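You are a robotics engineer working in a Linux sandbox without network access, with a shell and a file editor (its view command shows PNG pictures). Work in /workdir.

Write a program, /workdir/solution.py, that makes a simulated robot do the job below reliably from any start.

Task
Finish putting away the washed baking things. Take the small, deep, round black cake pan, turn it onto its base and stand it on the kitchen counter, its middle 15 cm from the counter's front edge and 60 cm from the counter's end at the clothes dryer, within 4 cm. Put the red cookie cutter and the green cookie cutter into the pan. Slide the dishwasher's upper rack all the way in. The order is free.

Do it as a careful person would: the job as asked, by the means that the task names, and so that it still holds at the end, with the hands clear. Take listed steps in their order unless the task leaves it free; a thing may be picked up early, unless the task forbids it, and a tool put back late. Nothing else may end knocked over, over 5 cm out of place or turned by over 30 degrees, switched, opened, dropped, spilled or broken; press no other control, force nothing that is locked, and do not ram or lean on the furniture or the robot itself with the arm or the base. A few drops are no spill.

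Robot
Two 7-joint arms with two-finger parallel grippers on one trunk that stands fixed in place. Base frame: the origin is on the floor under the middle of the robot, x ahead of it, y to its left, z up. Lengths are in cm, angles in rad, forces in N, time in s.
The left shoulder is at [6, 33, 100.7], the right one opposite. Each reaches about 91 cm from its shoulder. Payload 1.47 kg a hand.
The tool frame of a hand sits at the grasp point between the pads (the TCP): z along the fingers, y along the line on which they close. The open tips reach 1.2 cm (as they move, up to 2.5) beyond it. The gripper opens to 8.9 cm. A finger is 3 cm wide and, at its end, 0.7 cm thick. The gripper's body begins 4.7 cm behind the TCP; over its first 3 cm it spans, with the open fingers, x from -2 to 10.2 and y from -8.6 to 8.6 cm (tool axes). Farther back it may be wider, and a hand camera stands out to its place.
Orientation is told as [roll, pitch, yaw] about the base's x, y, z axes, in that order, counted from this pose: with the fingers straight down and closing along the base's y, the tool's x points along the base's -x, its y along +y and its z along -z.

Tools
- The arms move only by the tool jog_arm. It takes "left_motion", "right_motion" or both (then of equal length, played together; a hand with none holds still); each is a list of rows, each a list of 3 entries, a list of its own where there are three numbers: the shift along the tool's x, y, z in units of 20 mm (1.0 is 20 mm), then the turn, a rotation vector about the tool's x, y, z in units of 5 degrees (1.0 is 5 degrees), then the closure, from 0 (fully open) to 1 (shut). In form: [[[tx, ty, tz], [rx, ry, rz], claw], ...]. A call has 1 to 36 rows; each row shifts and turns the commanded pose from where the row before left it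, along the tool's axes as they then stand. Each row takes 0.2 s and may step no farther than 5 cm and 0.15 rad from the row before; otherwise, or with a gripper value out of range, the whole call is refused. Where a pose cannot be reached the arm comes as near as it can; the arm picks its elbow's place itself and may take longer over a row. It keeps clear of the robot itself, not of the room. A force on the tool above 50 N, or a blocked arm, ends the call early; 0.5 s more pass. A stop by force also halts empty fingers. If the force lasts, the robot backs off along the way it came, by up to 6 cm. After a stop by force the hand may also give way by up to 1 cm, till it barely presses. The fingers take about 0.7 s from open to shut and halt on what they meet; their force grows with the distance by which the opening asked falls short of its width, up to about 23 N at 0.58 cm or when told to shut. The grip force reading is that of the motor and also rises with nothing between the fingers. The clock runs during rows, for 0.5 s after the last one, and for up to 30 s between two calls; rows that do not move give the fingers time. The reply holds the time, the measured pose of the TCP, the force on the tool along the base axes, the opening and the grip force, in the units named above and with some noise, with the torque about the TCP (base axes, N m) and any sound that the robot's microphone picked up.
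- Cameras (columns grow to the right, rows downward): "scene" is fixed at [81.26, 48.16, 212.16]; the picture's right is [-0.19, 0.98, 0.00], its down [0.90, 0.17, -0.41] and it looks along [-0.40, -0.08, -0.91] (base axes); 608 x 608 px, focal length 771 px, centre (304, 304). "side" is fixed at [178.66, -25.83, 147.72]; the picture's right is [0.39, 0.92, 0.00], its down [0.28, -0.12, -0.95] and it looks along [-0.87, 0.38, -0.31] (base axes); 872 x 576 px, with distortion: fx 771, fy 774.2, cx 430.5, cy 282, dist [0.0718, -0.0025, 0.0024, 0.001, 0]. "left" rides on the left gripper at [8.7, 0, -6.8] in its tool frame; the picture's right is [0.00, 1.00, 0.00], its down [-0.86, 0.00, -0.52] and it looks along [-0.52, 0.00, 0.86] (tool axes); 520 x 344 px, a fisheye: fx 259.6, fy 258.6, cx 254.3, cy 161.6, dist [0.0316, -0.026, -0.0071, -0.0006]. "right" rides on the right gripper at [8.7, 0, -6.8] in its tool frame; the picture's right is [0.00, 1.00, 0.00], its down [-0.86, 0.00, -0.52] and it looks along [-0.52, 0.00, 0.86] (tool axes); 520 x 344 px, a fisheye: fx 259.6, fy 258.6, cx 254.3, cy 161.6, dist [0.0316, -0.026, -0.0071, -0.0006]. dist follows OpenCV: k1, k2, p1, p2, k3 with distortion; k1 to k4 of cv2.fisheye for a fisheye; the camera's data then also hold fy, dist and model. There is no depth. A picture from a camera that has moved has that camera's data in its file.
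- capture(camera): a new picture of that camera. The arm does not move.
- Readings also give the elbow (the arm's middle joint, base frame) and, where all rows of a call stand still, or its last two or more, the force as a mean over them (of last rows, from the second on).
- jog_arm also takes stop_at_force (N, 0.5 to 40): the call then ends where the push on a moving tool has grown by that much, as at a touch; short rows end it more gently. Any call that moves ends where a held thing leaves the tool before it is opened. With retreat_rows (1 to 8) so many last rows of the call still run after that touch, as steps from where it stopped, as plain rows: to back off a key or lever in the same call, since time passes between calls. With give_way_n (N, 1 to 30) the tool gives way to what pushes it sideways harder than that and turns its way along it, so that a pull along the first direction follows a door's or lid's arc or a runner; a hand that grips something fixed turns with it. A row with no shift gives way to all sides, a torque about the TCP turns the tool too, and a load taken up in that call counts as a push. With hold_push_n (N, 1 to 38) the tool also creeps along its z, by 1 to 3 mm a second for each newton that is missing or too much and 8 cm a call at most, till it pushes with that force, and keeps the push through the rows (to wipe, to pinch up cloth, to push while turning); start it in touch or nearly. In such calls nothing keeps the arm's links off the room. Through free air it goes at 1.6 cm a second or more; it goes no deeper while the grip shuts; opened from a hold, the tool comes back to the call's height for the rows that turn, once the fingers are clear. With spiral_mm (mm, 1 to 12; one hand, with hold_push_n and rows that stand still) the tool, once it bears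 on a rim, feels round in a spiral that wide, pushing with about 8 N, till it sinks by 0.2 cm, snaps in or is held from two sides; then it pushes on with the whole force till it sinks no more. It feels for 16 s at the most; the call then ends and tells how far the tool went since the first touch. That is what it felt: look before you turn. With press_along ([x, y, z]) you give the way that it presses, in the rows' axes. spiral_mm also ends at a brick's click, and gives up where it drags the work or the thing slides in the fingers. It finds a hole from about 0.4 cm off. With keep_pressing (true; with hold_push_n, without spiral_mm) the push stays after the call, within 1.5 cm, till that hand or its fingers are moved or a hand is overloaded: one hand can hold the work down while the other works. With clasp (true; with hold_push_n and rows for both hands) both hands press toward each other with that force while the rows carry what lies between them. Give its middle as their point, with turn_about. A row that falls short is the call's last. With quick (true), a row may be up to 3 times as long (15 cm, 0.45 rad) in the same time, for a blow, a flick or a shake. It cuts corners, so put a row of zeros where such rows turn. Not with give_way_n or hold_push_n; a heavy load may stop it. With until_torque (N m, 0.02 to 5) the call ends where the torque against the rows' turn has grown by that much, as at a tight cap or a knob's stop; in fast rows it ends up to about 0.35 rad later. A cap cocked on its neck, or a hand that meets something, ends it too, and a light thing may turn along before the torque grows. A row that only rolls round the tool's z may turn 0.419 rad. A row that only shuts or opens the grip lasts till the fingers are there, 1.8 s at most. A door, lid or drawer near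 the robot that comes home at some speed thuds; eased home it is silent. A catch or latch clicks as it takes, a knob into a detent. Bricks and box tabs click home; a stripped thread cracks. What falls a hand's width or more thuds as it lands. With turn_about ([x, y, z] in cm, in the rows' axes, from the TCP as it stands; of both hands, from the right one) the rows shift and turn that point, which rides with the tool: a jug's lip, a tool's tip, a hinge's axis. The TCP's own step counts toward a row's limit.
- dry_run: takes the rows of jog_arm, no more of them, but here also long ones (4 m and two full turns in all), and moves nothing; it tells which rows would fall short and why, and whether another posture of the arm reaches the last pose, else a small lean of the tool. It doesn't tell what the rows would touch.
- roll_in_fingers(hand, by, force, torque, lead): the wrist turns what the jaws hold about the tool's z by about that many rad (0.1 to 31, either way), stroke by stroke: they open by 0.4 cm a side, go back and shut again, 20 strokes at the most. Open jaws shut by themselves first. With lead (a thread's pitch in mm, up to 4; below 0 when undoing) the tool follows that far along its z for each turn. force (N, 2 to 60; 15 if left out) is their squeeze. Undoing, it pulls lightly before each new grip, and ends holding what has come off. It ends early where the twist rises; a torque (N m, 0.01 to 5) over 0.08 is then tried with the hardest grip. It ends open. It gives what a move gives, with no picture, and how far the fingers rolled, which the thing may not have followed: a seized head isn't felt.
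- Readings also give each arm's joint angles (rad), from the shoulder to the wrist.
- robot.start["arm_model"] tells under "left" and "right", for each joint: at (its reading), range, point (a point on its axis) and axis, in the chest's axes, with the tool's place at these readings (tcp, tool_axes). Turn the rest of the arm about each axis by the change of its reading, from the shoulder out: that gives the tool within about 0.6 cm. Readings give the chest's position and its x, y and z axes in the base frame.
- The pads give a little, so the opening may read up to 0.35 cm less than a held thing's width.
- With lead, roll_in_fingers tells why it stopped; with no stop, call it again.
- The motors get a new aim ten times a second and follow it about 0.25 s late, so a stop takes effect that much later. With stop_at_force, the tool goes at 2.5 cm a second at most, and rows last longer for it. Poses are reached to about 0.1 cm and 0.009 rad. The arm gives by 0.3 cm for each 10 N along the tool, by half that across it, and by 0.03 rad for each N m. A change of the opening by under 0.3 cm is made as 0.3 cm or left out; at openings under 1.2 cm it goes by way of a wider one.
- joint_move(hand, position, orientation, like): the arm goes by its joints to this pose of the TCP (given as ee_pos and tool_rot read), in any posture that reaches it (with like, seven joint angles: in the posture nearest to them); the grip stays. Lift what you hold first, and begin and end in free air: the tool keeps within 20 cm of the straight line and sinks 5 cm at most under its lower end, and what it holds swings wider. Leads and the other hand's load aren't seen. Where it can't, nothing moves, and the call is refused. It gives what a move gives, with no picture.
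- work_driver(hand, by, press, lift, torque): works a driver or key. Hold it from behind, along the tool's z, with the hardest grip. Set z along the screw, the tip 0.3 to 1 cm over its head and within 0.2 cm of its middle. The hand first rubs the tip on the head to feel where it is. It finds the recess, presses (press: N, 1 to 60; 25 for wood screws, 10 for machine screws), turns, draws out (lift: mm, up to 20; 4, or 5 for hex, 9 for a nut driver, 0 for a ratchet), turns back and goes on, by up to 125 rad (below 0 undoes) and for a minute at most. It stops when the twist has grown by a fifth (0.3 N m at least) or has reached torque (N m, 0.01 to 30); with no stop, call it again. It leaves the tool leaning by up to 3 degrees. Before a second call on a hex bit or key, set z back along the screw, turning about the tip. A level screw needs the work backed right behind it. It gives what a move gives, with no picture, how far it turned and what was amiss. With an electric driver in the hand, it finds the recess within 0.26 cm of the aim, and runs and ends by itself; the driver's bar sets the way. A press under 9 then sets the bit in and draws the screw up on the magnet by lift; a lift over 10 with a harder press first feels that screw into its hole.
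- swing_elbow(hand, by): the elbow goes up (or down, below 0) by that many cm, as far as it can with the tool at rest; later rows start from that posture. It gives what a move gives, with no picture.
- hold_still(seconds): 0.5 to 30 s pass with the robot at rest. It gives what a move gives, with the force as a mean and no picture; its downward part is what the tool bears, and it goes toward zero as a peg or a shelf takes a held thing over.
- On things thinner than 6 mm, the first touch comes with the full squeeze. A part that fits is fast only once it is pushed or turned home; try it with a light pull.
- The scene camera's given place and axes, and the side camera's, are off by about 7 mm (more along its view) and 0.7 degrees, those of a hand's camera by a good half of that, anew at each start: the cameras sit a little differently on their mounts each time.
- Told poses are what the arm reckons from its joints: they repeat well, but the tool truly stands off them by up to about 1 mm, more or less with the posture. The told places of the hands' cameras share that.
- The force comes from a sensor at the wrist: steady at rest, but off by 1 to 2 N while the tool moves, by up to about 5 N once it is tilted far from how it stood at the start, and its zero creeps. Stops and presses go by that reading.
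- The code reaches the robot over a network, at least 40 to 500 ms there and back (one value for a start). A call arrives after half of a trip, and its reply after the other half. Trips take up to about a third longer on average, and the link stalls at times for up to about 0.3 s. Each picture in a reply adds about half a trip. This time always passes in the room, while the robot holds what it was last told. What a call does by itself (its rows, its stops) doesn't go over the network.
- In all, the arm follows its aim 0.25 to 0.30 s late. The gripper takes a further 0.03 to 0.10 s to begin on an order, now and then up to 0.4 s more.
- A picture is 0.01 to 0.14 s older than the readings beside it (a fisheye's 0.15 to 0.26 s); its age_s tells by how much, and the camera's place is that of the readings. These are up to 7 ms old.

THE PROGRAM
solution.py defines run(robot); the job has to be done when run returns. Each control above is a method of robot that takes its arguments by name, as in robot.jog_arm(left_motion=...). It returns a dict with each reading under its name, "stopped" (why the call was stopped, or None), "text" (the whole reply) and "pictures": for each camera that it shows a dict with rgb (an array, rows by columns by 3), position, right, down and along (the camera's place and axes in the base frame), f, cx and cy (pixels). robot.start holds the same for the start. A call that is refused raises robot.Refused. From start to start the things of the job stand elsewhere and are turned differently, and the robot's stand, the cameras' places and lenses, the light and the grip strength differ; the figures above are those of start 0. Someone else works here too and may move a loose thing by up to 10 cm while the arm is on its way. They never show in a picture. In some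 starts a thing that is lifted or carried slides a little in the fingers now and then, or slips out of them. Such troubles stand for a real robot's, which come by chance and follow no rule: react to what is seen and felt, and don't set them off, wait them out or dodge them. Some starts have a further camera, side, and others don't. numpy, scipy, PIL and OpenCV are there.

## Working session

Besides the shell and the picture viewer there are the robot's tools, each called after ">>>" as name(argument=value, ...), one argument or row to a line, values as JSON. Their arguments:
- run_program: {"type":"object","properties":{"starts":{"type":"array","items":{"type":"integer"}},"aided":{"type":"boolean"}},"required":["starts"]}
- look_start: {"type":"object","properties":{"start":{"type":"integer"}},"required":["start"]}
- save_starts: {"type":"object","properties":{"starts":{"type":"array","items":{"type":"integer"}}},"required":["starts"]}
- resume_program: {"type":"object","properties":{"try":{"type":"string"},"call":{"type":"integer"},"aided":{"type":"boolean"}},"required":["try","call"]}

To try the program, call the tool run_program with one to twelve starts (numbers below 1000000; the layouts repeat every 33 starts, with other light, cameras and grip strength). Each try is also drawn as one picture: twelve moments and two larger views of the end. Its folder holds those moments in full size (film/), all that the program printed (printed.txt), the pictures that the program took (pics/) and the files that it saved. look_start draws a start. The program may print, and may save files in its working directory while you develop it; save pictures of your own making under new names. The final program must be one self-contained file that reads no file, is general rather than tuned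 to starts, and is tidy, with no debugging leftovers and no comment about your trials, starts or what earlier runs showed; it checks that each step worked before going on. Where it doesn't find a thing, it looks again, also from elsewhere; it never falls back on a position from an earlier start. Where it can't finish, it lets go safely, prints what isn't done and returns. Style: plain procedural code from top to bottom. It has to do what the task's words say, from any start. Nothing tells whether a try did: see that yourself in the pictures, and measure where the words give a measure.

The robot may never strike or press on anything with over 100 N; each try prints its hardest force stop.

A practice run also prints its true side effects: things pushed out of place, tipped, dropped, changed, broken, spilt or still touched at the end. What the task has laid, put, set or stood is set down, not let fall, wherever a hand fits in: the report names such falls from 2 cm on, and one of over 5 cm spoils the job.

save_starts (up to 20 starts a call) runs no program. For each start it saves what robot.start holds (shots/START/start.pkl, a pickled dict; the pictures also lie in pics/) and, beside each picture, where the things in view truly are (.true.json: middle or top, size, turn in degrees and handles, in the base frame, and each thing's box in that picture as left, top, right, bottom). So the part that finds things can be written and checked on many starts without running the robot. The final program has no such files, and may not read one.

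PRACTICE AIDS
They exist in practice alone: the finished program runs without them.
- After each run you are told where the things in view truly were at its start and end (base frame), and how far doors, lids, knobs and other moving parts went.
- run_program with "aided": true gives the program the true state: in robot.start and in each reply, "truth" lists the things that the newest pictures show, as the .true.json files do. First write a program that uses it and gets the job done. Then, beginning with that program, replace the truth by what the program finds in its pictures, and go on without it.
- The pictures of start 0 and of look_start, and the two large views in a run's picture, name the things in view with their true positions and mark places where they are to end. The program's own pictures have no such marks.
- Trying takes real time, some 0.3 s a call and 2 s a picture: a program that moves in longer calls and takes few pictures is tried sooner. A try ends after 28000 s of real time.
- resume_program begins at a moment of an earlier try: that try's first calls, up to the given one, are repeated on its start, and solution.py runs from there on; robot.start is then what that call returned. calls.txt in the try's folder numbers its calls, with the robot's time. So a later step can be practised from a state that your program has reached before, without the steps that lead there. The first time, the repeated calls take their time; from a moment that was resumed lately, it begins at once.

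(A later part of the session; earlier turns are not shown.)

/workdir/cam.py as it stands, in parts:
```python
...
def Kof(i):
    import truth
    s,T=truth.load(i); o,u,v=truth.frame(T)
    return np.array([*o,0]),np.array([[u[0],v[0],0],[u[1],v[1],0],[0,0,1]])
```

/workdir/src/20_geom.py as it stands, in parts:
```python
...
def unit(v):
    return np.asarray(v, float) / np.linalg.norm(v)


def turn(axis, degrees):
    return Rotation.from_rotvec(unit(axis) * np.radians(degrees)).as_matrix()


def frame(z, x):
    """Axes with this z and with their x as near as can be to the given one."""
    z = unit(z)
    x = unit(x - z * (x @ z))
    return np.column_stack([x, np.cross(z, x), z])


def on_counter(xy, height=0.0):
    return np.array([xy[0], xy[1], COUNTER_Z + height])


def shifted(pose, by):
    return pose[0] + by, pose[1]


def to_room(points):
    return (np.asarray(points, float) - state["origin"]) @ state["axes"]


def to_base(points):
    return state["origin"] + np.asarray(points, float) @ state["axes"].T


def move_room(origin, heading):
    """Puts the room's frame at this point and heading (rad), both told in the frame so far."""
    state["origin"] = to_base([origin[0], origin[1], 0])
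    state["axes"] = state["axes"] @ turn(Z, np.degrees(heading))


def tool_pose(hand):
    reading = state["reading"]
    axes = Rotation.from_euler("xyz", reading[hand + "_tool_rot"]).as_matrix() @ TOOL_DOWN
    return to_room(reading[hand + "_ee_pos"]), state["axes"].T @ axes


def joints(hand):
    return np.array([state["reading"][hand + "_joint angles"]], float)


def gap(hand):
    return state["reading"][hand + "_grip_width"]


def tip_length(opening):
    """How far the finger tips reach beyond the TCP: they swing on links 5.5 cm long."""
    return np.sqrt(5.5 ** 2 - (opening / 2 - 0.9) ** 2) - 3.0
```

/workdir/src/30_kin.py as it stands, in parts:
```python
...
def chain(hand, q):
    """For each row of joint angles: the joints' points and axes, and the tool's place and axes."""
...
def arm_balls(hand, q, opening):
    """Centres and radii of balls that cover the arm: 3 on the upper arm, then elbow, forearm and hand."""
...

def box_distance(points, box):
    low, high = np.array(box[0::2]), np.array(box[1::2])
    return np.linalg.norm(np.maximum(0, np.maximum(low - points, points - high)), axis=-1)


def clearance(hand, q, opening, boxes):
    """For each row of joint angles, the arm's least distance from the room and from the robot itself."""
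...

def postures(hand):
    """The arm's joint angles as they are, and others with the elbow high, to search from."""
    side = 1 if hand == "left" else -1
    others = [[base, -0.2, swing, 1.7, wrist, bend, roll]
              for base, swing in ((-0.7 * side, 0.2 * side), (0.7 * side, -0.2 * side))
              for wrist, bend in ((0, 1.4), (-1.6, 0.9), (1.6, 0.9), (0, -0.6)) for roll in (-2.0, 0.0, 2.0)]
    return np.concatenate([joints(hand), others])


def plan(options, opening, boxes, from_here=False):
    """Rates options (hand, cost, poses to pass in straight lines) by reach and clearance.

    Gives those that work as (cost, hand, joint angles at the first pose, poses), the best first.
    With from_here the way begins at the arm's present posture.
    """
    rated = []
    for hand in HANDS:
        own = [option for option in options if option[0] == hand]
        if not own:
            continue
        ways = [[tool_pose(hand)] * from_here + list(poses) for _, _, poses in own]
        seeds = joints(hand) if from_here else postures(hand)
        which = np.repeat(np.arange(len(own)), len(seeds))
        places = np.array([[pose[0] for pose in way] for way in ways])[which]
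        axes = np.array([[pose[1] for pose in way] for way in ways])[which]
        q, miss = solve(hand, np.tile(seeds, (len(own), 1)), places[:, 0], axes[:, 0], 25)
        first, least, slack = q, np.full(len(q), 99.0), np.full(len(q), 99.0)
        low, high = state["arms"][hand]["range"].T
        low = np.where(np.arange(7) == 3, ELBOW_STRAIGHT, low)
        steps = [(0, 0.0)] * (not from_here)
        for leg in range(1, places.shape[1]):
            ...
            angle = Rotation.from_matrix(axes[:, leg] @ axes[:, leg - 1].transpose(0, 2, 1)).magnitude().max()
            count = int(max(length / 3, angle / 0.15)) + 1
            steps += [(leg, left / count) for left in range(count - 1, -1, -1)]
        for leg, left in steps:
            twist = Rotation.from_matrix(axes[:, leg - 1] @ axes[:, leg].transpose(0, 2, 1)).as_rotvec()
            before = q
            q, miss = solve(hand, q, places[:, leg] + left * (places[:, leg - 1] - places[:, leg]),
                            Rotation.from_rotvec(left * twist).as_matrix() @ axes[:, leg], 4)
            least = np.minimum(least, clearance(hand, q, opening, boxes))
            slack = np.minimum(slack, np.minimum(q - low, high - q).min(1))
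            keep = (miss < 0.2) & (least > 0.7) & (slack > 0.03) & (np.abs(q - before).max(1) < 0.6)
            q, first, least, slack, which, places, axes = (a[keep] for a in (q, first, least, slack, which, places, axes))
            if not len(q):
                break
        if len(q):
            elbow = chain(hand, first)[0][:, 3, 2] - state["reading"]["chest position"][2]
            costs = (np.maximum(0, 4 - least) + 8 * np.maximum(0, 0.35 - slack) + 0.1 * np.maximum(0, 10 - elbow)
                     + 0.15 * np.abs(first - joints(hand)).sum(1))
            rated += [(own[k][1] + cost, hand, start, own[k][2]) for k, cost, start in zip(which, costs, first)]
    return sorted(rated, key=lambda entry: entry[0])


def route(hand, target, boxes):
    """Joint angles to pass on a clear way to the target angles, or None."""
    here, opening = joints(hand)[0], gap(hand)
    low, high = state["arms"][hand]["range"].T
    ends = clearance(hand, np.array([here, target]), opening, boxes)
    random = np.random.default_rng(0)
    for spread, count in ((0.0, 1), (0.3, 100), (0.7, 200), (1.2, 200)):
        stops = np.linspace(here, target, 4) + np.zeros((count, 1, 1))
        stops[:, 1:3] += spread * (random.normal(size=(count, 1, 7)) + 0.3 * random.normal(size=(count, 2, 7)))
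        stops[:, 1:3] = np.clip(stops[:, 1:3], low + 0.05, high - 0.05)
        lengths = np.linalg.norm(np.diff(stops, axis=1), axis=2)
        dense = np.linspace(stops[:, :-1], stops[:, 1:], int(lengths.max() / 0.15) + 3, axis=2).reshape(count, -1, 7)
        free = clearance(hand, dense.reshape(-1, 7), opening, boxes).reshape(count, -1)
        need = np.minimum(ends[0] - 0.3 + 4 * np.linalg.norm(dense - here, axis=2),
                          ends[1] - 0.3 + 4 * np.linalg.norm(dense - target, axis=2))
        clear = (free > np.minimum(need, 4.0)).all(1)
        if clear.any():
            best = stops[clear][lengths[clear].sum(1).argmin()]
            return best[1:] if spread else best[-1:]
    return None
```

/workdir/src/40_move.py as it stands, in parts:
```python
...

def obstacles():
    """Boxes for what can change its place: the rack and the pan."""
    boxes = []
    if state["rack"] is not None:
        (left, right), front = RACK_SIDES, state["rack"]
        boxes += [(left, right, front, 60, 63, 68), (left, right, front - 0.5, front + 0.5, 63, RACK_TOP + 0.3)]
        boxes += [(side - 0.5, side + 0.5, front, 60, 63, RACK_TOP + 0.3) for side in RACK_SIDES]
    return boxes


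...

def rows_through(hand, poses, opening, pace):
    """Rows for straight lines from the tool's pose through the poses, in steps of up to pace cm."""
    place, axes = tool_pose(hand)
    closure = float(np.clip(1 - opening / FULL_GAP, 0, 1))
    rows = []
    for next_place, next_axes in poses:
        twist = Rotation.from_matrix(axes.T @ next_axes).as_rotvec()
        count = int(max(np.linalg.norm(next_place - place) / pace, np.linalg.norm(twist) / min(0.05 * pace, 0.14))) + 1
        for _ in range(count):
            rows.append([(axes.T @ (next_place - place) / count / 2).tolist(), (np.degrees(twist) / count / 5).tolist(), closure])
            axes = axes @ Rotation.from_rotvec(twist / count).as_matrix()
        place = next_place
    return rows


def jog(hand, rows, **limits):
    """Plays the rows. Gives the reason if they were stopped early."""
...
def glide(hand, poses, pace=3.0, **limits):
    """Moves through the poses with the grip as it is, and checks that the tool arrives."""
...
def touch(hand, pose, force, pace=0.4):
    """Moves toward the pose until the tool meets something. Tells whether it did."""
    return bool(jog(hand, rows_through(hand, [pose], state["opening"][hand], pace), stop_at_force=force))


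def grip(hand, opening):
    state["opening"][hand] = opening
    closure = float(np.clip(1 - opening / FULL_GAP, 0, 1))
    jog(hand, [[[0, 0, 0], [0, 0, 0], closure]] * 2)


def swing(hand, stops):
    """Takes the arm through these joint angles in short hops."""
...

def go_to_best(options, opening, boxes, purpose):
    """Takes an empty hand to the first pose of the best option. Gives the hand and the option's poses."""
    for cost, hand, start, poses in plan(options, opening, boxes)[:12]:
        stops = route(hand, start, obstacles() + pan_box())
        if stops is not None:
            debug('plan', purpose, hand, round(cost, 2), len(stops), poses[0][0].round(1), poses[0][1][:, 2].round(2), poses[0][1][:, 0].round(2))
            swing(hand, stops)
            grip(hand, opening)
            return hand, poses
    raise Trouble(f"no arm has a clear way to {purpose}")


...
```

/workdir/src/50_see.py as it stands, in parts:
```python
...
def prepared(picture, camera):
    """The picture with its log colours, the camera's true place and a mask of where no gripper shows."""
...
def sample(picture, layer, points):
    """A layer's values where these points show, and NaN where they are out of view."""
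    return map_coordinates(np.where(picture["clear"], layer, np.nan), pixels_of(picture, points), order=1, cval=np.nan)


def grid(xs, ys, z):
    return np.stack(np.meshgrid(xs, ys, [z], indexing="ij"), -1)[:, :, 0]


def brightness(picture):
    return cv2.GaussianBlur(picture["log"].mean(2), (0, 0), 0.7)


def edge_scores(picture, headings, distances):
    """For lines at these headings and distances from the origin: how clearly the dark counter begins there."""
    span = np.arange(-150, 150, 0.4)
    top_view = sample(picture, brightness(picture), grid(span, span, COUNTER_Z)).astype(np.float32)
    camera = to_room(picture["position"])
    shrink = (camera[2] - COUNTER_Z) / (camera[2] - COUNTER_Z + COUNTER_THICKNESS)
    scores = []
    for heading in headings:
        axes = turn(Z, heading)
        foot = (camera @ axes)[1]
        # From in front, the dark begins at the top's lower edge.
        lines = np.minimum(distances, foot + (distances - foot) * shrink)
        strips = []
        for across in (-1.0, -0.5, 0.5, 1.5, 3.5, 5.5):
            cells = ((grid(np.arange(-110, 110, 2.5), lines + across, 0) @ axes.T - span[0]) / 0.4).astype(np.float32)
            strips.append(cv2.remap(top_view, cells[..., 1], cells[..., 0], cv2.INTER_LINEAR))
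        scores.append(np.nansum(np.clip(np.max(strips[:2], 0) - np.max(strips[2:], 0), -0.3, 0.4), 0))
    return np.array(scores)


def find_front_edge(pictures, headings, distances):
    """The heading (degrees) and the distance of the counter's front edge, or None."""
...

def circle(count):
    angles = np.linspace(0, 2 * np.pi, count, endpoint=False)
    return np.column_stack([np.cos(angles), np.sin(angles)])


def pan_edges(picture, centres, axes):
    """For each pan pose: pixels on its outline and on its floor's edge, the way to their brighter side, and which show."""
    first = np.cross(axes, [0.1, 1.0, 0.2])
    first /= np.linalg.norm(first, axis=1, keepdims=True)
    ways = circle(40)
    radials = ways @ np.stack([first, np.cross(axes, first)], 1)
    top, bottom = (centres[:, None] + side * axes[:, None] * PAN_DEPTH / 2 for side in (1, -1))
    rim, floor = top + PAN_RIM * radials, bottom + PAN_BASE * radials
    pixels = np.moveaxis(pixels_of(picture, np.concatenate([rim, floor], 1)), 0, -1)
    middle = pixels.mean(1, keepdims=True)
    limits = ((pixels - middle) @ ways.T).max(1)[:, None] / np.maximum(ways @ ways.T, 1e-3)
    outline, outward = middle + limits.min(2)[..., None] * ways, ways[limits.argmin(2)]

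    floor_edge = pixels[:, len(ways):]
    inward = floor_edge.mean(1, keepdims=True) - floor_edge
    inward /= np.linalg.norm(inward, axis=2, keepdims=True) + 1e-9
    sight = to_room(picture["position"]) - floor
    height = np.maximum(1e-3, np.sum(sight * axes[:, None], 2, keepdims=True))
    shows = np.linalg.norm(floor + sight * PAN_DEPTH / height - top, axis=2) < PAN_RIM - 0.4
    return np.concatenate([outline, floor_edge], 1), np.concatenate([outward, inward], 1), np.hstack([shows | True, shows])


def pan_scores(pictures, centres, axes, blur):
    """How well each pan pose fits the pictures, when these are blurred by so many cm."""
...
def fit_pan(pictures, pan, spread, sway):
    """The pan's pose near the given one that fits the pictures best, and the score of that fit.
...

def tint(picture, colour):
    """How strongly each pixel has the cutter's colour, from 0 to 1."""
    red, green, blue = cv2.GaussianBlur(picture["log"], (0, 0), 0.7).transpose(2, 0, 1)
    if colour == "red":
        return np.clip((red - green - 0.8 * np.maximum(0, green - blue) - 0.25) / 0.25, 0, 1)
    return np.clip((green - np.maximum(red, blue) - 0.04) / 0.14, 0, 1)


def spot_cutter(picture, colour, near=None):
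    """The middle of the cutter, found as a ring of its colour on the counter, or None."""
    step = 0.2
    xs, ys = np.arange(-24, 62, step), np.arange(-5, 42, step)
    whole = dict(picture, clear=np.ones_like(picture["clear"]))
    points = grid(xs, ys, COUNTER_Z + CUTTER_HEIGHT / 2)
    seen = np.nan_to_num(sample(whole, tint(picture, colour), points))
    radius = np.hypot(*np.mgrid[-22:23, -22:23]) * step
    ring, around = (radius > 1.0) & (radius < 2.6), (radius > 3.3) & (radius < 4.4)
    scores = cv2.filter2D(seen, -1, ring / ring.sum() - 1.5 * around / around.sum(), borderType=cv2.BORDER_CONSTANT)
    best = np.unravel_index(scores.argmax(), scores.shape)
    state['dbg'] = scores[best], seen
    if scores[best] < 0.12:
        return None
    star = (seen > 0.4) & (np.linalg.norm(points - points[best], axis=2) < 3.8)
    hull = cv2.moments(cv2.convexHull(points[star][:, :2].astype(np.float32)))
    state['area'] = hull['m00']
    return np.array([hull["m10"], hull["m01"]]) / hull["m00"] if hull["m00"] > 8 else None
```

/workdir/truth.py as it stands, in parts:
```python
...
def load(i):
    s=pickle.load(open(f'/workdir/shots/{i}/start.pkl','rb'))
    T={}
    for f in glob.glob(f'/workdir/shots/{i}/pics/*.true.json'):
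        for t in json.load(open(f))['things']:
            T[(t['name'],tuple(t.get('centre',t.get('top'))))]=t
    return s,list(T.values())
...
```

```bash
cd /workdir && cp -r src src_old && cat > src/10_head.py <<'E'
"""Stands the cake pan on the counter, puts both cookie cutters into it and slides the rack in.

Lengths are in cm. Places are told in the room's frame: its origin lies on the floor under the
counter's front edge, in front of the pan's goal; x runs along the counter away from the dryer,
y into the counter and z up. A pose is a pair (position, matrix with the axes as its columns).
The pan is a pair too: its middle, and its axis, which points out of its opening.
"""
import cv2
import numpy as np
from scipy.ndimage import map_coordinates
from scipy.spatial.transform import Rotation

# The job
GOAL = np.array([0.0, 15.0])
GOAL_FROM_END = 60.0
COLOURS = ("red", "green")

# Sizes of the things and of the furniture
COUNTER_Z, COUNTER_THICKNESS = 91.0, 4.0
PAN_RIM, PAN_BASE, PAN_DEPTH = 7.7, 7.35, 4.2
CUTTER_WIDTH, CUTTER_REACH, CUTTER_HEIGHT = 4.8, 3.4, 1.2
RACK_SIDES, RACK_FLOOR, RACK_TOP = (12.5, 64.5), 65.6, 76.0
RACK_OUT, RACK_SHUT = -28.0, 9.5    # its front at the two ends of its runners

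# What the arms keep clear of, as boxes (x from, to, y from, to, z from, to)
FURNITURE = [
    (-60, 200, 0, 70, 87, 91),      # counter top
    (-60, 10, -1, 70, 0, 87),       # drawers
    (67, 200, -1, 70, 0, 87),       # cupboards
    (-140, -61, -14, 70, 0, 94),    # dryer
    (-140, -60, 10, 70, 94, 125),   # things on the dryer
    (-70, 75, 27, 70, 131, 220),    # wall cupboards
    (-39, 3, 28, 70, 122, 131),     # radio
    (-30, -19, 11, 21, 91, 113),    # shaker
    (-60, -30, 11, 70, 91, 116),    # tub and bottles
    (0, 32, 37, 70, 91, 123),       # heater
    (32, 48, 8.5, 40, 91, 93.5),    # brewer: tray
    (32, 48, 20, 40, 91, 118),      # brewer: column
    (32, 48, 6.5, 40, 108, 119),    # brewer: head
    (48, 200, 30, 70, 91, 125),     # pizza pan
    (70, 200, 2, 70, 91, 115),      # basket and bowl
    (8, 69, -62, 5, 0, 55),         # dishwasher door and lower rack
]
RACK = [(*RACK_SIDES, RACK_OUT, 60, 63, 68), (*RACK_SIDES, RACK_OUT, RACK_OUT + 2, 63, RACK_TOP + 0.3),
        *[(side - 0.5, side + 0.5, RACK_OUT, 60, 63, RACK_TOP + 0.3) for side in RACK_SIDES]]

# The robot
HANDS = ("left", "right")
BEAM = (-14, 15, -48, 48, 68, 74)       # the beam that carries the arms, in the base frame
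MAST = (-9, -9, 0, 0, 0, 220, 3)
FULL_GAP, CUTTER_GAP, RIM_GAP = 8.9, 8.4, 3.4
ELBOW_STRAIGHT = 0.5
X, Y, Z = np.eye(3)
TOOL_DOWN = np.diag([-1.0, 1.0, -1.0])
CAMERA = np.array([8.66, 0.0, -6.82])   # a hand's camera and its right, down and along, in the tool's frame
CAMERA_AXES = np.array([[0, -0.856, -0.517], [1, 0, 0], [0, -0.517, 0.856]])
SIGHT = np.array([-0.29, 0, 0.957])     # the middle of the view that the fingers leave free

state = {}


class Trouble(Exception):
    """A step that did not work and may be tried again."""


E
python3 - <<'E'
s=open('src/20_geom.py').read()
s=s.replace('''def on_counter(''','''def upright(yaw, lean):
    """Tool axes with the fingers down, turned about the vertical and leant about their closing line."""
    return turn(Z, yaw) @ TOOL_DOWN @ turn(Y, lean)


def circle(count):
    angles = np.linspace(0, 2 * np.pi, count, endpoint=False)
    return np.column_stack([np.cos(angles), np.sin(angles)])


def grid(xs, ys, z):
    return np.stack(np.meshgrid(xs, ys, [z], indexing="ij"), -1)[:, :, 0]


def box_distance(points, box):
    """The points' distances from a box. A seventh number widens the box by that radius on its four sides."""
    x, y, z = np.moveaxis(np.maximum(0, np.maximum(box[0:6:2] - points, points - box[1:6:2])), -1, 0)
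    return np.hypot(np.maximum(0, np.hypot(x, y) - sum(box[6:])), z)


def on_counter(''')
s=s.replace('heading (rad), both','heading (degrees), both').replace('turn(Z, np.degrees(heading))','turn(Z, heading)')
s=s.replace('''def joints(hand):''','''def other(hand):
    return HANDS[hand == "left"]


def joints(hand):''')
open('src/20_geom.py','w').write(s)

s=open('src/30_kin.py').read()
a=s.index('def box_distance'); b=s.index('def postures')
s=s[:a]+'''def clearance(hand, q, opening, boxes, other_q):
    """For each row of joint angles, the arm's least distance from the boxes and from the robot itself."""
    centres, radii = arm_balls(hand, q, opening)
    own = to_base(centres)
    others, other_radii = arm_balls(other(hand), other_q, FULL_GAP)
    free = np.min([box_distance(centres, box) for box in boxes] + [box_distance(own, BEAM), box_distance(own, MAST)], 0)
    free = np.minimum(free, (np.linalg.norm(centres[:, :, None] - others[0], axis=-1) - other_radii).min(2) - 2)
    root = np.concatenate([centres[:, :1] - np.outer([8, 16, 24], Z), centres[:, :3]], 1)
    folded = np.linalg.norm(centres[:, 10:, None] - root[:, None], axis=-1).min(2) - 7.5
    free[:, 10:] = np.minimum(free[:, 10:], folded)
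    return (free - radii)[:, 1:].min(1)


'''+s[b:]
s=s.replace("clearance(hand, q, opening, boxes))",'clearance(hand, q, opening, boxes, state["rest"][other(hand)]))')
s=s.replace("clearance(hand, np.array([here, target]), opening, boxes)","clearance(hand, np.array([here, target]), opening, boxes, joints(other(hand)))")
s=s.replace("clearance(hand, dense.reshape(-1, 7), opening, boxes)","clearance(hand, dense.reshape(-1, 7), opening, boxes, joints(other(hand)))")
s=s.replace('''"""Rates options (hand, cost, poses to pass in straight lines) by reach and clearance.

    Gives those that work as (cost, hand, joint angles at the first pose, poses), the best first.
    With from_here the way begins at the arm's present posture.
    """''','''"""Rates options (cost, poses to pass in straight lines, choice) by reach and clearance.

    Gives those that work as (cost, hand, joint angles at the first pose, poses, choice), the best first.
    With from_here the way begins at the arm's present posture. The other arm is taken to be at rest.
    """''')
s=s.replace('def plan(options, opening, boxes, from_here=False):','def plan(hands, options, opening, boxes, from_here=False):')
s=s.replace('''    for hand in HANDS:
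        own = [option for option in options if option[0] == hand]
        if not own:
            continue
        ways = [[tool_pose(hand)] * from_here + list(poses) for _, _, poses in own]
''','''    for hand in hands if options else ():
        ways = [[tool_pose(hand)] * from_here + list(poses) for _, poses, _ in options]
''').replace('len(own)','len(options)').replace("rated += [(own[k][1] + cost, hand, start, own[k][2]) for","rated += [(options[k][0] + cost, hand, start, *options[k][1:]) for")
open('src/30_kin.py','w').write(s)

s=open('src/40_move.py').read()
a=s.index('def obstacles'); b=s.index('def rows_through'); c=s.index('def go_to_best')
s=s[:a]+'''def room_boxes():
    """The furniture and the rack; while the counter's end is unknown, each may be anywhere along the counter."""
    if not state["end_found"]:
        return [(-300, 300, *box[2:]) for box in FURNITURE + RACK]
    return FURNITURE + ([] if state["rack_shut"] else RACK)


def pan_boxes():
    if state["pan"] is None:
        return []
    centre, axis = state["pan"]
    flat = abs(axis[2]) > 0.99
    half = PAN_RIM * np.sqrt(np.maximum(0, 1 - axis ** 2)) * (not flat) + PAN_DEPTH / 2 * np.abs(axis)
    return [(*np.column_stack([centre - half, centre + half]).ravel(), PAN_RIM * flat)]


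def cutter_boxes(but=None):
    return [(x, x, y, y, COUNTER_Z, COUNTER_Z + CUTTER_HEIGHT, CUTTER_REACH)
            for colour, (x, y) in state["cutters"].items() if colour != but]


'''+s[b:c]+'''def choose_rest(hand):
    """Finds a posture in which the arm is high and out of the way, at its own side of the robot."""
    side = 1 if hand == "left" else -1
    shoulder = chain(hand, joints(hand))[0][0, 1]
    options = []
    for outward in (0, 20, 40, 60):
        away = state["axes"].T @ turn(Z, side * outward) @ X
        options.append((-outward / 20, [(shoulder + 30 * away + 22 * Z, frame(-Z, turn(Z, side * 90) @ away))], None))
    for _, _, q, _, _ in plan([hand], options, FULL_GAP, room_boxes())[:1]:
        state["rest"][hand] = q[None]


def park(hand):
    if np.abs(joints(hand) - state["rest"][hand]).max() > 0.2:
        stops = route(hand, state["rest"][hand][0], room_boxes() + pan_boxes())
        if stops is None:
            raise Trouble(f"the {hand} arm has no clear way to its resting place")
        swing(hand, stops)


def go_to_best(options, opening, boxes, purpose, hands=HANDS):
    """Takes an empty hand to the first pose of the best option. Gives the hand and the option's choice."""
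    for cost, hand, start, poses, choice in plan(hands, options, opening, boxes)[:12]:
        park(other(hand))
        stops = route(hand, start, room_boxes() + pan_boxes())
        if stops is not None:
            debug('plan', purpose, hand, round(cost, 2), len(stops), poses[0][0].round(1), poses[0][1][:, 2].round(2), poses[0][1][:, 0].round(2), choice)
            swing(hand, stops)
            grip(hand, opening)
            return hand, choice
    raise Trouble(f"no arm has a clear way to {purpose}")


'''
open('src/40_move.py','w').write(s)

s=open('src/50_see.py').read()
a=s.index('def grid'); b=s.index('def brightness'); s=s[:a]+s[b:]
a=s.index('def circle'); b=s.index('def pan_edges')
s=s[:a]+'''def find_counter_end(picture):
    """Where along the front edge the dark counter ends at the bright dryer, or None."""
    xs = np.arange(-130, 20, 0.25)
    seen = np.median(sample(picture, brightness(picture), grid(xs, np.arange(1.5, 7), COUNTER_Z)), 1)
    windows = np.lib.stride_tricks.sliding_window_view(seen, 48)
    dryer, counter = np.median(windows[:, :12], 1), windows[:, 20:].max(1)
    steps = np.nan_to_num(dryer - counter)
    state['dbg'] = seen, steps
    if steps.max() < 0.4:
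        return None
    best = steps.argmax()
    bright = np.flatnonzero(windows[best] > (dryer[best] + counter[best]) / 2)
    return xs[best + bright[-1]]


'''+s[b:]
s=s.replace("(-1.0, -0.5, 0.5, 1.5, 3.5, 5.5)","(-0.7, -0.2, 0.8, 1.8, 3.8, 5.8)")
s=s.replace('''def tint(''','''def search_pan(pictures, spots, axes):
    """The pan's pose that fits best of all these places and axes, and the score of that fit."""
    centres, axes = np.repeat(spots, len(axes), 0), np.tile(axes, (len(spots), 1))
    best = np.concatenate([pan_scores(pictures, centres[k:k + 2000], axes[k:k + 2000], 0.9)
                           for k in range(0, len(axes), 2000)]).argmax()
    if axes[best, 2] > 0.99:
        return fit_pan(pictures, (centres[best], Z), [1.2, 1.2, 0], 0)
    fits = [fit_pan(pictures, (centres[best], axes[best] * [side, side, 1]), [1.2, 1.2, 0.2], 0.1) for side in (1, -1)]
    debug('flip', [round(fit[1], 2) for fit in fits])
    return max(fits, key=lambda fit: fit[1])


def tint(''')
s=s.replace("def spot_cutter(picture, colour, near=None):","def spot_cutter(picture, colour):")
s=s.replace("if scores[best] < 0.12:","if scores[best] < 0.2:").replace('''    state['area'] = hull['m00']\n''','''    debug('cutter', colour, round(float(scores[best]), 2), round(hull['m00'], 1), points[best][:2].round(1))\n''').replace('hull["m00"] > 8','hull["m00"] > 12')
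open('src/50_see.py','w').write(s)
E
cat > src/60_task.py <<'E'
# ---------------------------------------------------------------- looking round

def look_down_on(target, distance, purpose, wish=lambda axes: 0.0):
    """Takes a hand's camera to this distance from the target and gives its picture. The wish adds to a view's cost."""
    options = []
    for yaw in range(0, 360, 30):
        for lean in (17, 0, 34, -17, 51):
            axes = upright(yaw, lean)
            place = target - axes @ (distance * SIGHT + CAMERA)
            options.append((((lean - 17) / 14) ** 2 + wish(axes), [(place, axes)], None))
    hand, _ = go_to_best(options, CUTTER_GAP, room_boxes() + pan_boxes(), purpose)
    return look(hand)


def wide_along_counter(axes):
    return 8 * axes[1, 1] ** 2


def aslant_across_rack(axes):
    return 25 * (0.55 - abs((axes @ SIGHT)[0]))


def find_room():
    """Sets the room's frame by the counter's front edge and by its end at the dryer."""
    headings, distances = np.arange(-180, 180, 0.75), np.arange(20, 90, 0.5)
    pictures = [prepared(state["robot"].start["pictures"][camera], camera) for camera in ("scene", *HANDS)]
    edge = find_front_edge(pictures, headings, distances)
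    if edge is None:
        for hand in HANDS:
            glide(hand, [(tool_pose(hand)[0] + 10 * Z, tool_pose(hand)[1] @ turn(Z, 30))])
        edge = find_front_edge([look(camera) for camera in ("scene", *HANDS)], headings, distances)
    if edge is None:
        raise Trouble("the counter's front edge is not to be seen")
    move_room(turn(Z, edge[0]) @ Y * edge[1], edge[0])
    debug('room')

    for along in (-35, -55, -15, -75):
        picture = look_down_on(on_counter([along, 0]), 46, "a view of the counter's end", wide_along_counter)
        end = find_counter_end(picture)
        debug('end', end)
        if end is not None:
            move_room([end + GOAL_FROM_END, 0], 0)
            state["end_found"] = True
            break
    else:
        raise Trouble("the counter's end is not to be seen")
    debug('room')
    for hand in HANDS:
        choose_rest(hand)

    pictures = [picture, look_down_on(on_counter([22, 2]), 40, "a view of the counter", wide_along_counter)]
    edge = find_front_edge(pictures, np.arange(-3, 3, 0.2), np.arange(-4, 4, 0.2))
    if edge is not None:
        move_room([0, edge[1]], edge[0])
        end = find_counter_end(picture)
        move_room([0 if end is None else end + GOAL_FROM_END, 0], 0)
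    debug('room')
    note_cutters(prepared(state["robot"].start["pictures"]["scene"], "scene"))
    note_cutters(pictures[1])


def note_cutters(picture):
    """Notes the cutters that show in the picture. Gives their colours."""
    seen = {colour: spot_cutter(picture, colour) for colour in COLOURS}
    state["cutters"].update({colour: xy for colour, xy in seen.items() if xy is not None})
    return [colour for colour, xy in seen.items() if xy is not None]


def find_cutter(colour):
    """Looks for a cutter with the scene camera, then from over several parts of the counter."""
    for hand in HANDS:
        park(hand)
    if colour in note_cutters(look("scene")):
        return
    for xy in ((5, 12), (25, 6), (10, 22), (-12, 5)):
        if colour in note_cutters(look_down_on(on_counter(xy), 36, "a view of the counter", wide_along_counter)):
            return
    raise Trouble(f"the {colour} cutter is not to be seen")


def pan_in_rack(pictures):
    spots = grid(np.arange(RACK_SIDES[0] + 3, RACK_SIDES[1] - 2, 1.5), np.arange(-22, -3, 1.5), RACK_FLOOR + PAN_RIM)
    pan, score = search_pan(pictures, spots.reshape(-1, 3), np.column_stack([circle(18), np.zeros(18)]))
    debug('pan in rack', pan[0].round(2), pan[1].round(2), round(score, 2))
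    return pan if score > 0.6 else None


def pan_on_counter(picture):
    spots = grid(np.arange(-14, 30, 0.8), np.arange(2, 32, 0.8), COUNTER_Z + PAN_DEPTH / 2)
    pan, score = search_pan([picture], spots.reshape(-1, 3), Z[None])
    debug('pan on counter', pan[0].round(2), round(score, 2))
    return pan if score > 0.45 else None


def find_pan():
    """Looks for the pan in the rack and on the counter."""
    for hand in HANDS:
        park(hand)
    scene = look("scene")
    note_cutters(scene)
    guess = pan_in_rack([scene])
    middle = np.array([np.mean(RACK_SIDES), RACK_OUT / 2, RACK_FLOOR + PAN_RIM])
    picture = look_down_on(guess[0] if guess else middle, 40, "a view of the rack", aslant_across_rack)
    state["pan"] = pan_in_rack([picture]) or guess
    if state["pan"] is None:
        check_counter(GOAL)
    if state["pan"] is None:
        raise Trouble("the pan is not to be seen")


def check_counter(xy):
    """Looks down on this part of the counter and notes the pan and the cutters."""
    picture = look_down_on(on_counter(xy), 32, "a view of the counter")
    state["pan"] = pan_on_counter(picture)
    seen = note_cutters(picture)
    for colour in set(state["cutters"]) - set(seen):
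        if np.linalg.norm(state["cutters"][colour] - xy) < PAN_RIM:
            del state["cutters"][colour]


# ---------------------------------------------------------------- holding and letting go

def finger_points(opening):
    """Points along the fingers' outer edges, in the tool's frame."""
    back = np.linspace(0, 6, 11)
    wide = opening / 2 + np.interp(back, [0, 3, 4.4, 6], [0.7, 1.0, 1.6, 2.6])
    edges = [np.column_stack([np.full(11, x), side * wide, tip_length(opening) - back])
             for x in (-1.4, 0, 1.4) for side in (-1, 1)]
    return np.concatenate(edges)


def finger_room(pose, opening, colour=None):
    """The fingers' least distance from the pan's wall and from what else is on the counter, but for this cutter."""
    points = pose[0] + finger_points(opening) @ pose[1].T
    room = min(box_distance(points, box).min() for box in FURNITURE[1:] + cutter_boxes(colour))
    if colour and is_standing():
        off_wall = np.linalg.norm(points[:, :2] - state["pan"][0][:2], axis=1) - (PAN_RIM + PAN_BASE) / 2
        room = min(room, np.hypot(off_wall, np.maximum(0, points[:, 2] - COUNTER_Z - PAN_DEPTH)).min() - 0.3)
    return room


def holds(hand):
    return state["opening"][hand] == 0 and gap(hand) > 0.15


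def withdraw(hand):
    """Backs an open hand away from what it was at."""
    place, axes = tool_pose(hand)
    back = place - 4 * axes[:, 2]
    glide(hand, [(back, axes), (back + 6 * Z, axes)], 1.5)


def let_go():
    """After a failed step: sets down what the working hand holds, and backs it away."""
    if state["working"] is None:
        return
    hand, safe = state["working"]
    state["working"] = None
    if holds(hand):
        jog(hand, rows_through(hand, [safe], 0, 1.5))
        touch(hand, shifted(tool_pose(hand), -14 * Z), 4)
    if state["opening"][hand] == 0:
        grip(hand, min(gap(hand) + 1.5, FULL_GAP))
    withdraw(hand)


def free_spot(near, radius, keep_off):
    """The nearest place on the open counter where a thing of this radius is well clear of the boxes."""
    spots = grid(np.arange(-12, 28.0), np.arange(radius + 4, 26), COUNTER_Z + 0.5).reshape(-1, 3)
    room = np.min([box_distance(spots, box) for box in FURNITURE[1:] + keep_off], 0) - radius
    return spots[np.argmin(np.linalg.norm(spots[:, :2] - near, axis=1) + 5 * np.maximum(0, 4.5 - room)), :2]


# ---------------------------------------------------------------- the pan

def is_standing():
    return state["pan"] is not None and state["pan"][0][2] > COUNTER_Z


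def is_at_goal():
    return is_standing() and np.linalg.norm(state["pan"][0][:2] - GOAL) < 2.5


def is_in_pan(colour):
    return (is_standing() and colour in state["cutters"]
            and np.linalg.norm(state["cutters"][colour] - state["pan"][0][:2]) < PAN_BASE - 1.5)


def in_the_way():
    """The cutters that lie where the pan is to stand."""
    return [colour for colour, xy in state["cutters"].items()
            if np.linalg.norm(xy - GOAL) < PAN_RIM + CUTTER_REACH + 1.2 and not is_in_pan(colour)]


def carried(pose, pan, target, spin=0.0):
    """The tool's pose that brings the pan, held at this pose, level to the target, spun by so many degrees."""
    centre, axis = pan
    level = turn(Z, spin) @ Rotation.align_vectors([Z], [axis])[0].as_matrix()
    return target + level @ (pose[0] - centre), level @ pose[1]


def rim_grip(pan, radial, slant, side):
    """The pose that pinches the pan's wall in this direction, slanted within the wall's plane."""
    centre, axis = pan
    radial = frame(axis, radial)[:, 0]
    wall = unit((PAN_BASE - PAN_RIM) * radial - PAN_DEPTH * axis)
    axes = frame(wall, side * np.cross(radial, axis)) @ turn(Y, side * slant)
    rim = centre + axis * PAN_DEPTH / 2 + radial * (PAN_RIM - 0.1)
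    corner = 1.3 * np.cos(np.radians(slant)) + 1.4 * abs(np.sin(np.radians(slant)))
    return rim + wall * (3.1 - corner) - 1.2 * axes[:, 2], axes


def pan_way(pan, grasp, spin, xy):
    """Poses from the grasp on: lifted, level above the counter's height, over the place xy and on it."""
    centre, goal = pan[0], on_counter(xy, PAN_DEPTH / 2)
    if centre[2] > COUNTER_Z:
        lift, level = 3, centre + 3 * Z
    else:
        lift, level = RACK_TOP + PAN_RIM + 1 - centre[2], np.array([centre[0] - 22, min(centre[1], -12), goal[2] + 5])
    return [shifted(grasp, lift * Z), carried(grasp, pan, level),
            carried(grasp, pan, goal + 3 * Z, spin), carried(grasp, pan, goal, spin)]


def stand_pan():
    """Pinches the pan's wall, turns the pan onto its base and stands it at the goal."""
    pan = state["pan"]
    on_edge = pan[1][2] < 0.5
    options = []
    for clock in range(-30, 46, 15) if on_edge else range(0, 360, 30):
        radial = turn(pan[1], clock) @ (Z if on_edge else X)
        for slant in (0, -15, 15, -30, 30, -45):
            for side in (-1, 1):
                grasp = rim_grip(pan, radial, slant, side)
                cost = (slant / 25) ** 2 + on_edge * (clock / 50) ** 2 + 3 * max(0, 1 - finger_room(grasp, RIM_GAP))
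                options += [(cost + abs(spin) / 100, [shifted(grasp, -9 * grasp[1][:, 2]), grasp, *pan_way(pan, grasp, spin, GOAL)],
                             (radial, slant, side, spin)) for spin in (0, -30, 30)]
    hand, (radial, slant, side, spin) = go_to_best(options, RIM_GAP, room_boxes(), "the pan")

    picture = look(hand)
    seen, score = fit_pan([picture], pan, [1.5, 1.5, 0.7 * on_edge], 0.06 * on_edge)
    debug('pan close', seen[0].round(2), seen[1].round(3), round(score, 2))
    if score < 0.45 or np.linalg.norm(seen[0] - pan[0]) > 3.5:
        state["pan"] = None
        raise Trouble("the pan is not where it was")
    pan = seen
    grasp = rim_grip(pan, radial, slant, side)
    way = pan_way(pan, grasp, spin, GOAL)
    state.update(pan=None, working=(hand, grasp))
    glide(hand, [shifted(grasp, -5 * grasp[1][:, 2])])
    if touch(hand, grasp, 4) and np.linalg.norm(tool_pose(hand)[0] - grasp[0]) > 1.0:
        raise Trouble("the fingers met something on their way over the pan's wall")
    grip(hand, 0)
    if not 0.15 < gap(hand) < 1.2:
        raise Trouble("the fingers did not close on the pan's wall")
    glide(hand, way[:1], 1.2)
    debug_shot(hand)
    state["working"] = hand, way[0]
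    glide(hand, way[1:2], 2)

    note_cutters(look("scene"))
    xy = free_spot(GOAL, PAN_RIM, cutter_boxes()) if in_the_way() else GOAL
    over, down = pan_way(pan, grasp, spin, xy)[2:]
    state["working"] = hand, over
    glide(hand, [over], 2)
    debug_shot(hand)
    if not touch(hand, shifted(down, -1.5 * Z), 4, 0.3):
        raise Trouble("the pan did not meet the counter")
    debug('set down', (tool_pose(hand)[0] - down[0]).round(2))
    grip(hand, 2.4)
    withdraw(hand)
    state.update(pan=(on_counter(xy, PAN_DEPTH / 2), Z), working=None)
    check_counter(xy)


# ---------------------------------------------------------------- the cutters

def cutter_pose(axes, lean, xy, height):
    """The pose with these axes that has a cutter, taken at this lean, at xy with its lowest corner at this height."""
    level = upright(0, lean).T
    up, tip = level[:, 2], tip_length(CUTTER_WIDTH)
    grasped = np.array([-1.0 * np.clip(up[0] / 0.4, -1, 1), 0, tip])
    foot = grasped - up * (grasped[0] * up[0] + 1.35 * abs(up[0]) + 0.2)
    place = on_counter(xy, height) - axes @ foot
    return place + Z * CUTTER_WIDTH / 2 * abs((axes @ level[:, 0])[2]), axes


def grasp_options(colour, yaws, leans):
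    """Ways to take a cutter between the fingers, as (cost, pose, yaw, lean)."""
    options = []
    for yaw in yaws:
        for lean in leans:
            pose = cutter_pose(upright(yaw, lean), lean, state["cutters"][colour], 0)
            room = finger_room(pose, CUTTER_GAP, colour)
            if room > 0.1:
                options.append(((lean / 18) ** 2 + 2 * max(0, 1.8 - room), pose, yaw, lean))
    return options


def close_on_cutter(hand, pose):
    """Lowers the open fingers round a cutter and shuts them, rising as their tips swing down."""
    half_shut = CUTTER_GAP - 1.4
    low = shifted(pose, (tip_length(CUTTER_WIDTH) - tip_length(half_shut)) * pose[1][:, 2])
    if touch(hand, low, 4) and tool_pose(hand)[0][2] > low[0][2] + 0.4:
        raise Trouble("a finger came down on something")
    grip(hand, half_shut)
    glide(hand, [pose], 0.5)
    grip(hand, 0)
    if not CUTTER_WIDTH - 1 < gap(hand) < 2 * CUTTER_REACH + 0.4:
        raise Trouble("the fingers did not close on the cutter")


def take_cutter(colour, toward):
    """Grips a cutter so that it can be carried toward this place. Gives the hand and the grip's yaw and lean."""
    xy = state["cutters"][colour]
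    options = []
    for cost, pose, yaw, lean in grasp_options(colour, range(0, 360, 15), (0, -15, 15, -30, 30, -42, 42)):
        for spin in (0, -40, 40):
            there = cutter_pose(upright(yaw + spin, lean), lean, toward, 6)
            options.append((cost + abs(spin) / 200, [shifted(pose, -9 * pose[1][:, 2]), pose, shifted(pose, 5 * Z), there], (yaw, lean)))
    boxes = room_boxes() + pan_boxes()
    hand, (yaw, lean) = go_to_best(options, CUTTER_GAP, boxes, f"the {colour} cutter")
    if colour not in note_cutters(look(hand)):
        del state["cutters"][colour]
    if colour not in state["cutters"] or np.linalg.norm(state["cutters"][colour] - xy) > 2:
        raise Trouble(f"the {colour} cutter is not where it was")

    pose = cutter_pose(upright(yaw, lean), lean, state["cutters"][colour], 0)
    state["working"] = hand, shifted(pose, Z)
    glide(hand, [shifted(pose, 2 * Z)])
    close_on_cutter(hand, pose)

    # A grip from corner to corner may twist out, so the fingers try other directions.
    tried = [yaw]
    while gap(hand) > CUTTER_WIDTH + 0.6 and len(tried) < 4:
        options = []
        for cost, turned, new_yaw, _ in grasp_options(colour, tried[0] + np.arange(-67.5, 68, 7.5), [lean]):
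            news = min(abs((new_yaw - old + 45) % 90 - 45) for old in tried)
            if news > 14:
                poses = [shifted(pose, 2 * Z), shifted(turned, 2 * Z), turned, shifted(turned, 5 * Z)]
                options.append((cost - news / 6 + abs(new_yaw - yaw) / 100, poses, new_yaw))
        ways = plan([hand], options, CUTTER_GAP, boxes, from_here=True)
        if not ways:
            break
        (*above, pose, _), yaw = ways[0][3:]
        tried.append(yaw)
        grip(hand, CUTTER_GAP)
        glide(hand, above, 2)
        close_on_cutter(hand, pose)
    debug('grip', colour, tried, gap(hand))
    return hand, yaw, lean


def spots_in_pan(colour):
    """Places on the pan's floor for a cutter: across from the other one if that is there."""
    centre = state["pan"][0][:2]
    taken = [state["cutters"][name] for name in COLOURS if name != colour and is_in_pan(name)]
    ways = circle(12)
    if taken:
        ways = np.array([(turn(Z, angle) @ unit([*(centre - taken[0]), 1e-6]))[:2] for angle in (0, -12, 12)])
    return centre + 3.5 * ways


def move_cutter(colour, spots):
    """Takes a cutter and sets it down on whichever of these spots suits the arm best."""
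    hand, yaw, lean = take_cutter(colour, np.mean(spots, 0))
    start = state["cutters"].pop(colour)
    height = PAN_DEPTH + 0.9 if is_standing() else 3.2
    lifted, opening = shifted(tool_pose(hand), height * Z), min(gap(hand) + 1.0, FULL_GAP)
    options = []
    for xy in spots:
        for spin in range(-165, 166, 15):
            for tilt in {0, min(abs(lean), 12), min(abs(lean), 24)}:
                axes = upright(yaw + spin, lean - tilt * np.sign(lean))
                over, down = cutter_pose(axes, lean, xy, height), cutter_pose(axes, lean, xy, 0.3)
                room = min(finger_room(shifted(down, rise * Z), opening, colour) for rise in (0, 2))
                options.append((abs(spin) / 90 + (tilt / 15) ** 2 + 8 * max(0, 1 - room), [lifted, over, down], xy))
    ways = plan([hand], sorted(options, key=lambda option: option[0])[:200], opening, room_boxes() + pan_boxes(), from_here=True)
    if not ways:
        state["cutters"][colour] = start
        raise Trouble(f"the {hand} arm has no clear way with the {colour} cutter")
    (_, over, down), xy = ways[0][3:]
    debug('drop', round(ways[0][0], 2), xy.round(1), down[1][:, 2].round(2), down[1][:, 1].round(2))
    glide(hand, [lifted, over], 2)
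    state["working"] = hand, over
    debug_shot(hand)
    touch(hand, shifted(down, -1.0 * Z), 3)
    debug('set down', (tool_pose(hand)[0] - down[0]).round(2))
    if not holds(hand) or tool_pose(hand)[0][2] > down[0][2] + CUTTER_HEIGHT + 0.6:
        raise Trouble(f"the {colour} cutter did not come down where it should")
    glide(hand, [shifted(tool_pose(hand), 0.15 * Z)], 0.5)
    grip(hand, opening)
    glide(hand, [shifted(over, 3 * Z)], 1.5)
    state["working"] = None
    state["cutters"][colour] = xy


def clear_goal(colour):
    goal_box = (GOAL[0], GOAL[0], GOAL[1], GOAL[1], COUNTER_Z, COUNTER_Z + PAN_DEPTH, PAN_RIM)
    spot = free_spot(state["cutters"][colour], CUTTER_REACH, [goal_box] + pan_boxes() + cutter_boxes(colour))
    move_cutter(colour, [spot])
    if colour not in note_cutters(look_down_on(on_counter(spot), 32, "a view of the counter")):
        del state["cutters"][colour]


def fill_pan(colour):
    move_cutter(colour, spots_in_pan(colour))
    check_counter(state["pan"][0][:2])


# ---------------------------------------------------------------- the rack

def push_rack():
    """Pushes the rack's top wire with the shut finger tips until the rack is home."""
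    options = []
    for along in np.linspace(RACK_SIDES[0] + 10, RACK_SIDES[1] - 10, 5):
        for yaw in (0, -20, 20):
            for roll in (0, -30, 30):
                axes = frame(turn(Z, yaw) @ turn(X, -10) @ Y, -Z) @ turn(Z, roll)
                start, home = ((np.array([along, y, RACK_TOP]) - tip_length(0) * axes[:, 2], axes) for y in (RACK_OUT - 4, RACK_SHUT))
                options.append((abs(yaw) / 15 + abs(roll) / 30 + abs(along - np.mean(RACK_SIDES)) / 20, [start, home], (start, home)))
    hand, (start, home) = go_to_best(options, 0, FURNITURE + pan_boxes(), "the rack")
    debug_shot(hand)
    for d in (8, 14, 22, 30, 36, 38, 39, 40, 41, 42, 43):
        if touch(hand, shifted(start, d * Y), 25, 0.5): break
    debug_shot(hand)
    glide(hand, [shifted(home, -18 * Y)])
    debug_shot(hand)
    state["rack_shut"] = True


# ---------------------------------------------------------------- the job

def not_done():
    parts = [] if is_at_goal() else ["the pan does not stand at its place"]
    parts += [f"the {colour} cutter is not in the pan" for colour in COLOURS if not is_in_pan(colour)]
    return parts + ([] if state["rack_shut"] else ["the upper rack is not in"])


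def next_step():
    unseen = [colour for colour in COLOURS if colour not in state["cutters"]]
    loose = [colour for colour in COLOURS if not is_in_pan(colour)]
    if state["pan"] is None:
        find_pan()
    elif unseen:
        find_cutter(unseen[0])
    elif not is_at_goal() and in_the_way():
        clear_goal(in_the_way()[0])
    elif not is_at_goal():
        stand_pan()
    elif loose:
        fill_pan(min(loose, key=lambda colour: np.linalg.norm(state["cutters"][colour] - GOAL)))
    else:
        push_rack()


def run(robot):
    arms = {hand: {key: np.array(value, float) for key, value in robot.start["arm_model"][hand].items()} for hand in HANDS}
    state.update(robot=robot, reading=robot.start, arms=arms, origin=np.zeros(3), axes=np.eye(3), mounts={},
                 opening=dict.fromkeys(HANDS, FULL_GAP), end_found=False, rack_shut=False, pan=None, cutters={}, working=None)
    state["rest"] = {hand: joints(hand) for hand in HANDS}
    try:
        find_room()
        failures = 0
        while not_done() and failures < 6:
            try:
                next_step()
            except Trouble as trouble:
                print("Trouble:", trouble)
                failures += 1
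                let_go()
        for hand in HANDS:
            park(hand)
    except Trouble as trouble:
        print("Trouble:", trouble)
    print("Not done: " + "; ".join(not_done()) if not_done() else "Done.")
E
cat > src/90_debug.py <<'E'


import pickle, time
_t0 = time.process_time()


def debug(*a):
    r = state["reading"]
    extra = ''
    if a[0] in ('jog', 'swing'):
        h = a[1]
        extra = f"t={r['clock']} p={tool_pose(h)[0].round(2)} F={np.round(np.array(r[h+'_wrist_force'])@state['axes'],1)} M={np.round(np.array(r[h+'_moment'])@state['axes'],2)} w={r[h+'_grip_width']} g={r[h+'_grasp_force']} stop={(r['stopped'] or '')[:70]} " + ' | '.join(l for l in r['text'].split('\n') if not any(l.startswith(k) for k in ('clock', 'left_', 'right_', 'chest', 'left joints', 'right joints', 'truth')))[:200]
    if a[0] == 'room':
        extra = f"origin {state['origin'].round(2)} heading {np.degrees(np.arctan2(state['axes'][1, 0], state['axes'][0, 0])):.2f} robot {to_room([0, 0, 0]).round(2)} mounts { {k: v.round(2).tolist() for k, v in state['mounts'].items()} }"
    if a[0] == 'plan':
        extra = f"cpu={time.process_time() - _t0:.0f}"
    print(*a, extra)


def debug_save(r, camera):
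    state['n'] = state.get('n', 0) + 1
    truth = [(t['name'][:5], to_room(t['centre']).round(1).tolist(), t['tilt'], t['yaw']) for t in r.get('truth', []) if t['name'] in ('cake pan', 'cookie mold')]
    print('shot', state['n'], camera, truth)
    pickle.dump(dict(pic=r['pictures'][camera], camera=camera, truth=r.get('truth'), reading={k: v for k, v in state['reading'].items() if k != 'pictures'},
                     origin=state['origin'], axes=state['axes'], mounts=dict(state['mounts']), pan=state['pan'], cutters=dict(state['cutters'])), open(f"shot_{state['n']:03d}.pkl", 'wb'))


def look(camera):
    r = state["robot"].capture(camera=camera)
    debug_save(r, camera)
    return prepared(r["pictures"][camera], camera)


def debug_shot(camera):
    debug_save(state["robot"].capture(camera=camera), camera)
E
rm src/50_truth.py
cat > build.py <<'E'
import sys,re,glob
parts=[open(f).read() for f in sorted(glob.glob('/workdir/src/[1-8]*.py'))]
s=''.join(parts)
if len(sys.argv)>1 and sys.argv[1]=='final':
    s=''.join(l for l in s.splitlines(True) if not re.match(r"\s*(debug\(|debug_shot\(|state\['dbg|state\.setdefault\('dbg)",l))
    assert 'debug' not in s and 'dbg' not in s
else: s+=open('/workdir/src/90_debug.py').read()
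open('/workdir/solution.py','w').write(s)
E
python3 build.py && python3 -c "import solution" && cat > dev.py <<'E'
from cam import loadpic,Kof,drawbox; from mont import mont; import truth,cam,pickle,glob,sys,time
exec(''.join(open(f).read() for f in sorted(glob.glob('/workdir/src/[1-8]*.py'))))
def debug(*a): pass
def debug_shot(*a): pass
def setup(i,base=False):
    s,T=truth.load(i); o,K=Kof(i)
    state.update(reading=dict(s),origin=o,axes=K,arms={h:{k:np.array(v,float) for k,v in s['arm_model'][h].items()} for h in HANDS},mounts={},pan=None,cutters={},opening={h:8.9 for h in HANDS},end_found=True,rack_shut=False,working=None)
    state['rest']={h:joints(h) for h in HANDS}
    if base: state.update(origin=np.zeros(3),axes=np.eye(3))
    return s,T,o,K
def loadshot(f):
    s=pickle.load(open(f,'rb')); state.setdefault('mounts',{}); state.update(reading=s['reading'],origin=s['origin'],axes=s['axes'])
    for k in ('mounts','pan','cutters'):
        if k in s: state[k]=s[k]
    return prepared(s['pic'],s['camera']),s
def drawpan(pic,pan,im=None,col=(0,255,0),sc=2,gain=1.5):
    if im is None: im=cv2.resize(cv2.convertScaleAbs(pic['rgb'][:,:,::-1],alpha=gain),None,fx=sc,fy=sc,interpolation=cv2.INTER_CUBIC)
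    e,_,sh=pan_edges(pic,np.array([pan[0]]),np.array([pan[1]]))
    for r,c in e[0][sh[0]]:
        if abs(r)<2000 and abs(c)<2000: cv2.circle(im,(int((c+.5)*sc),int((r+.5)*sc)),1,col,-1)
    return im
PAN0=(np.array([46.4,-13.05,73.3]),unit([-.996,0,.087]))
E
```

```text
(no output)
```

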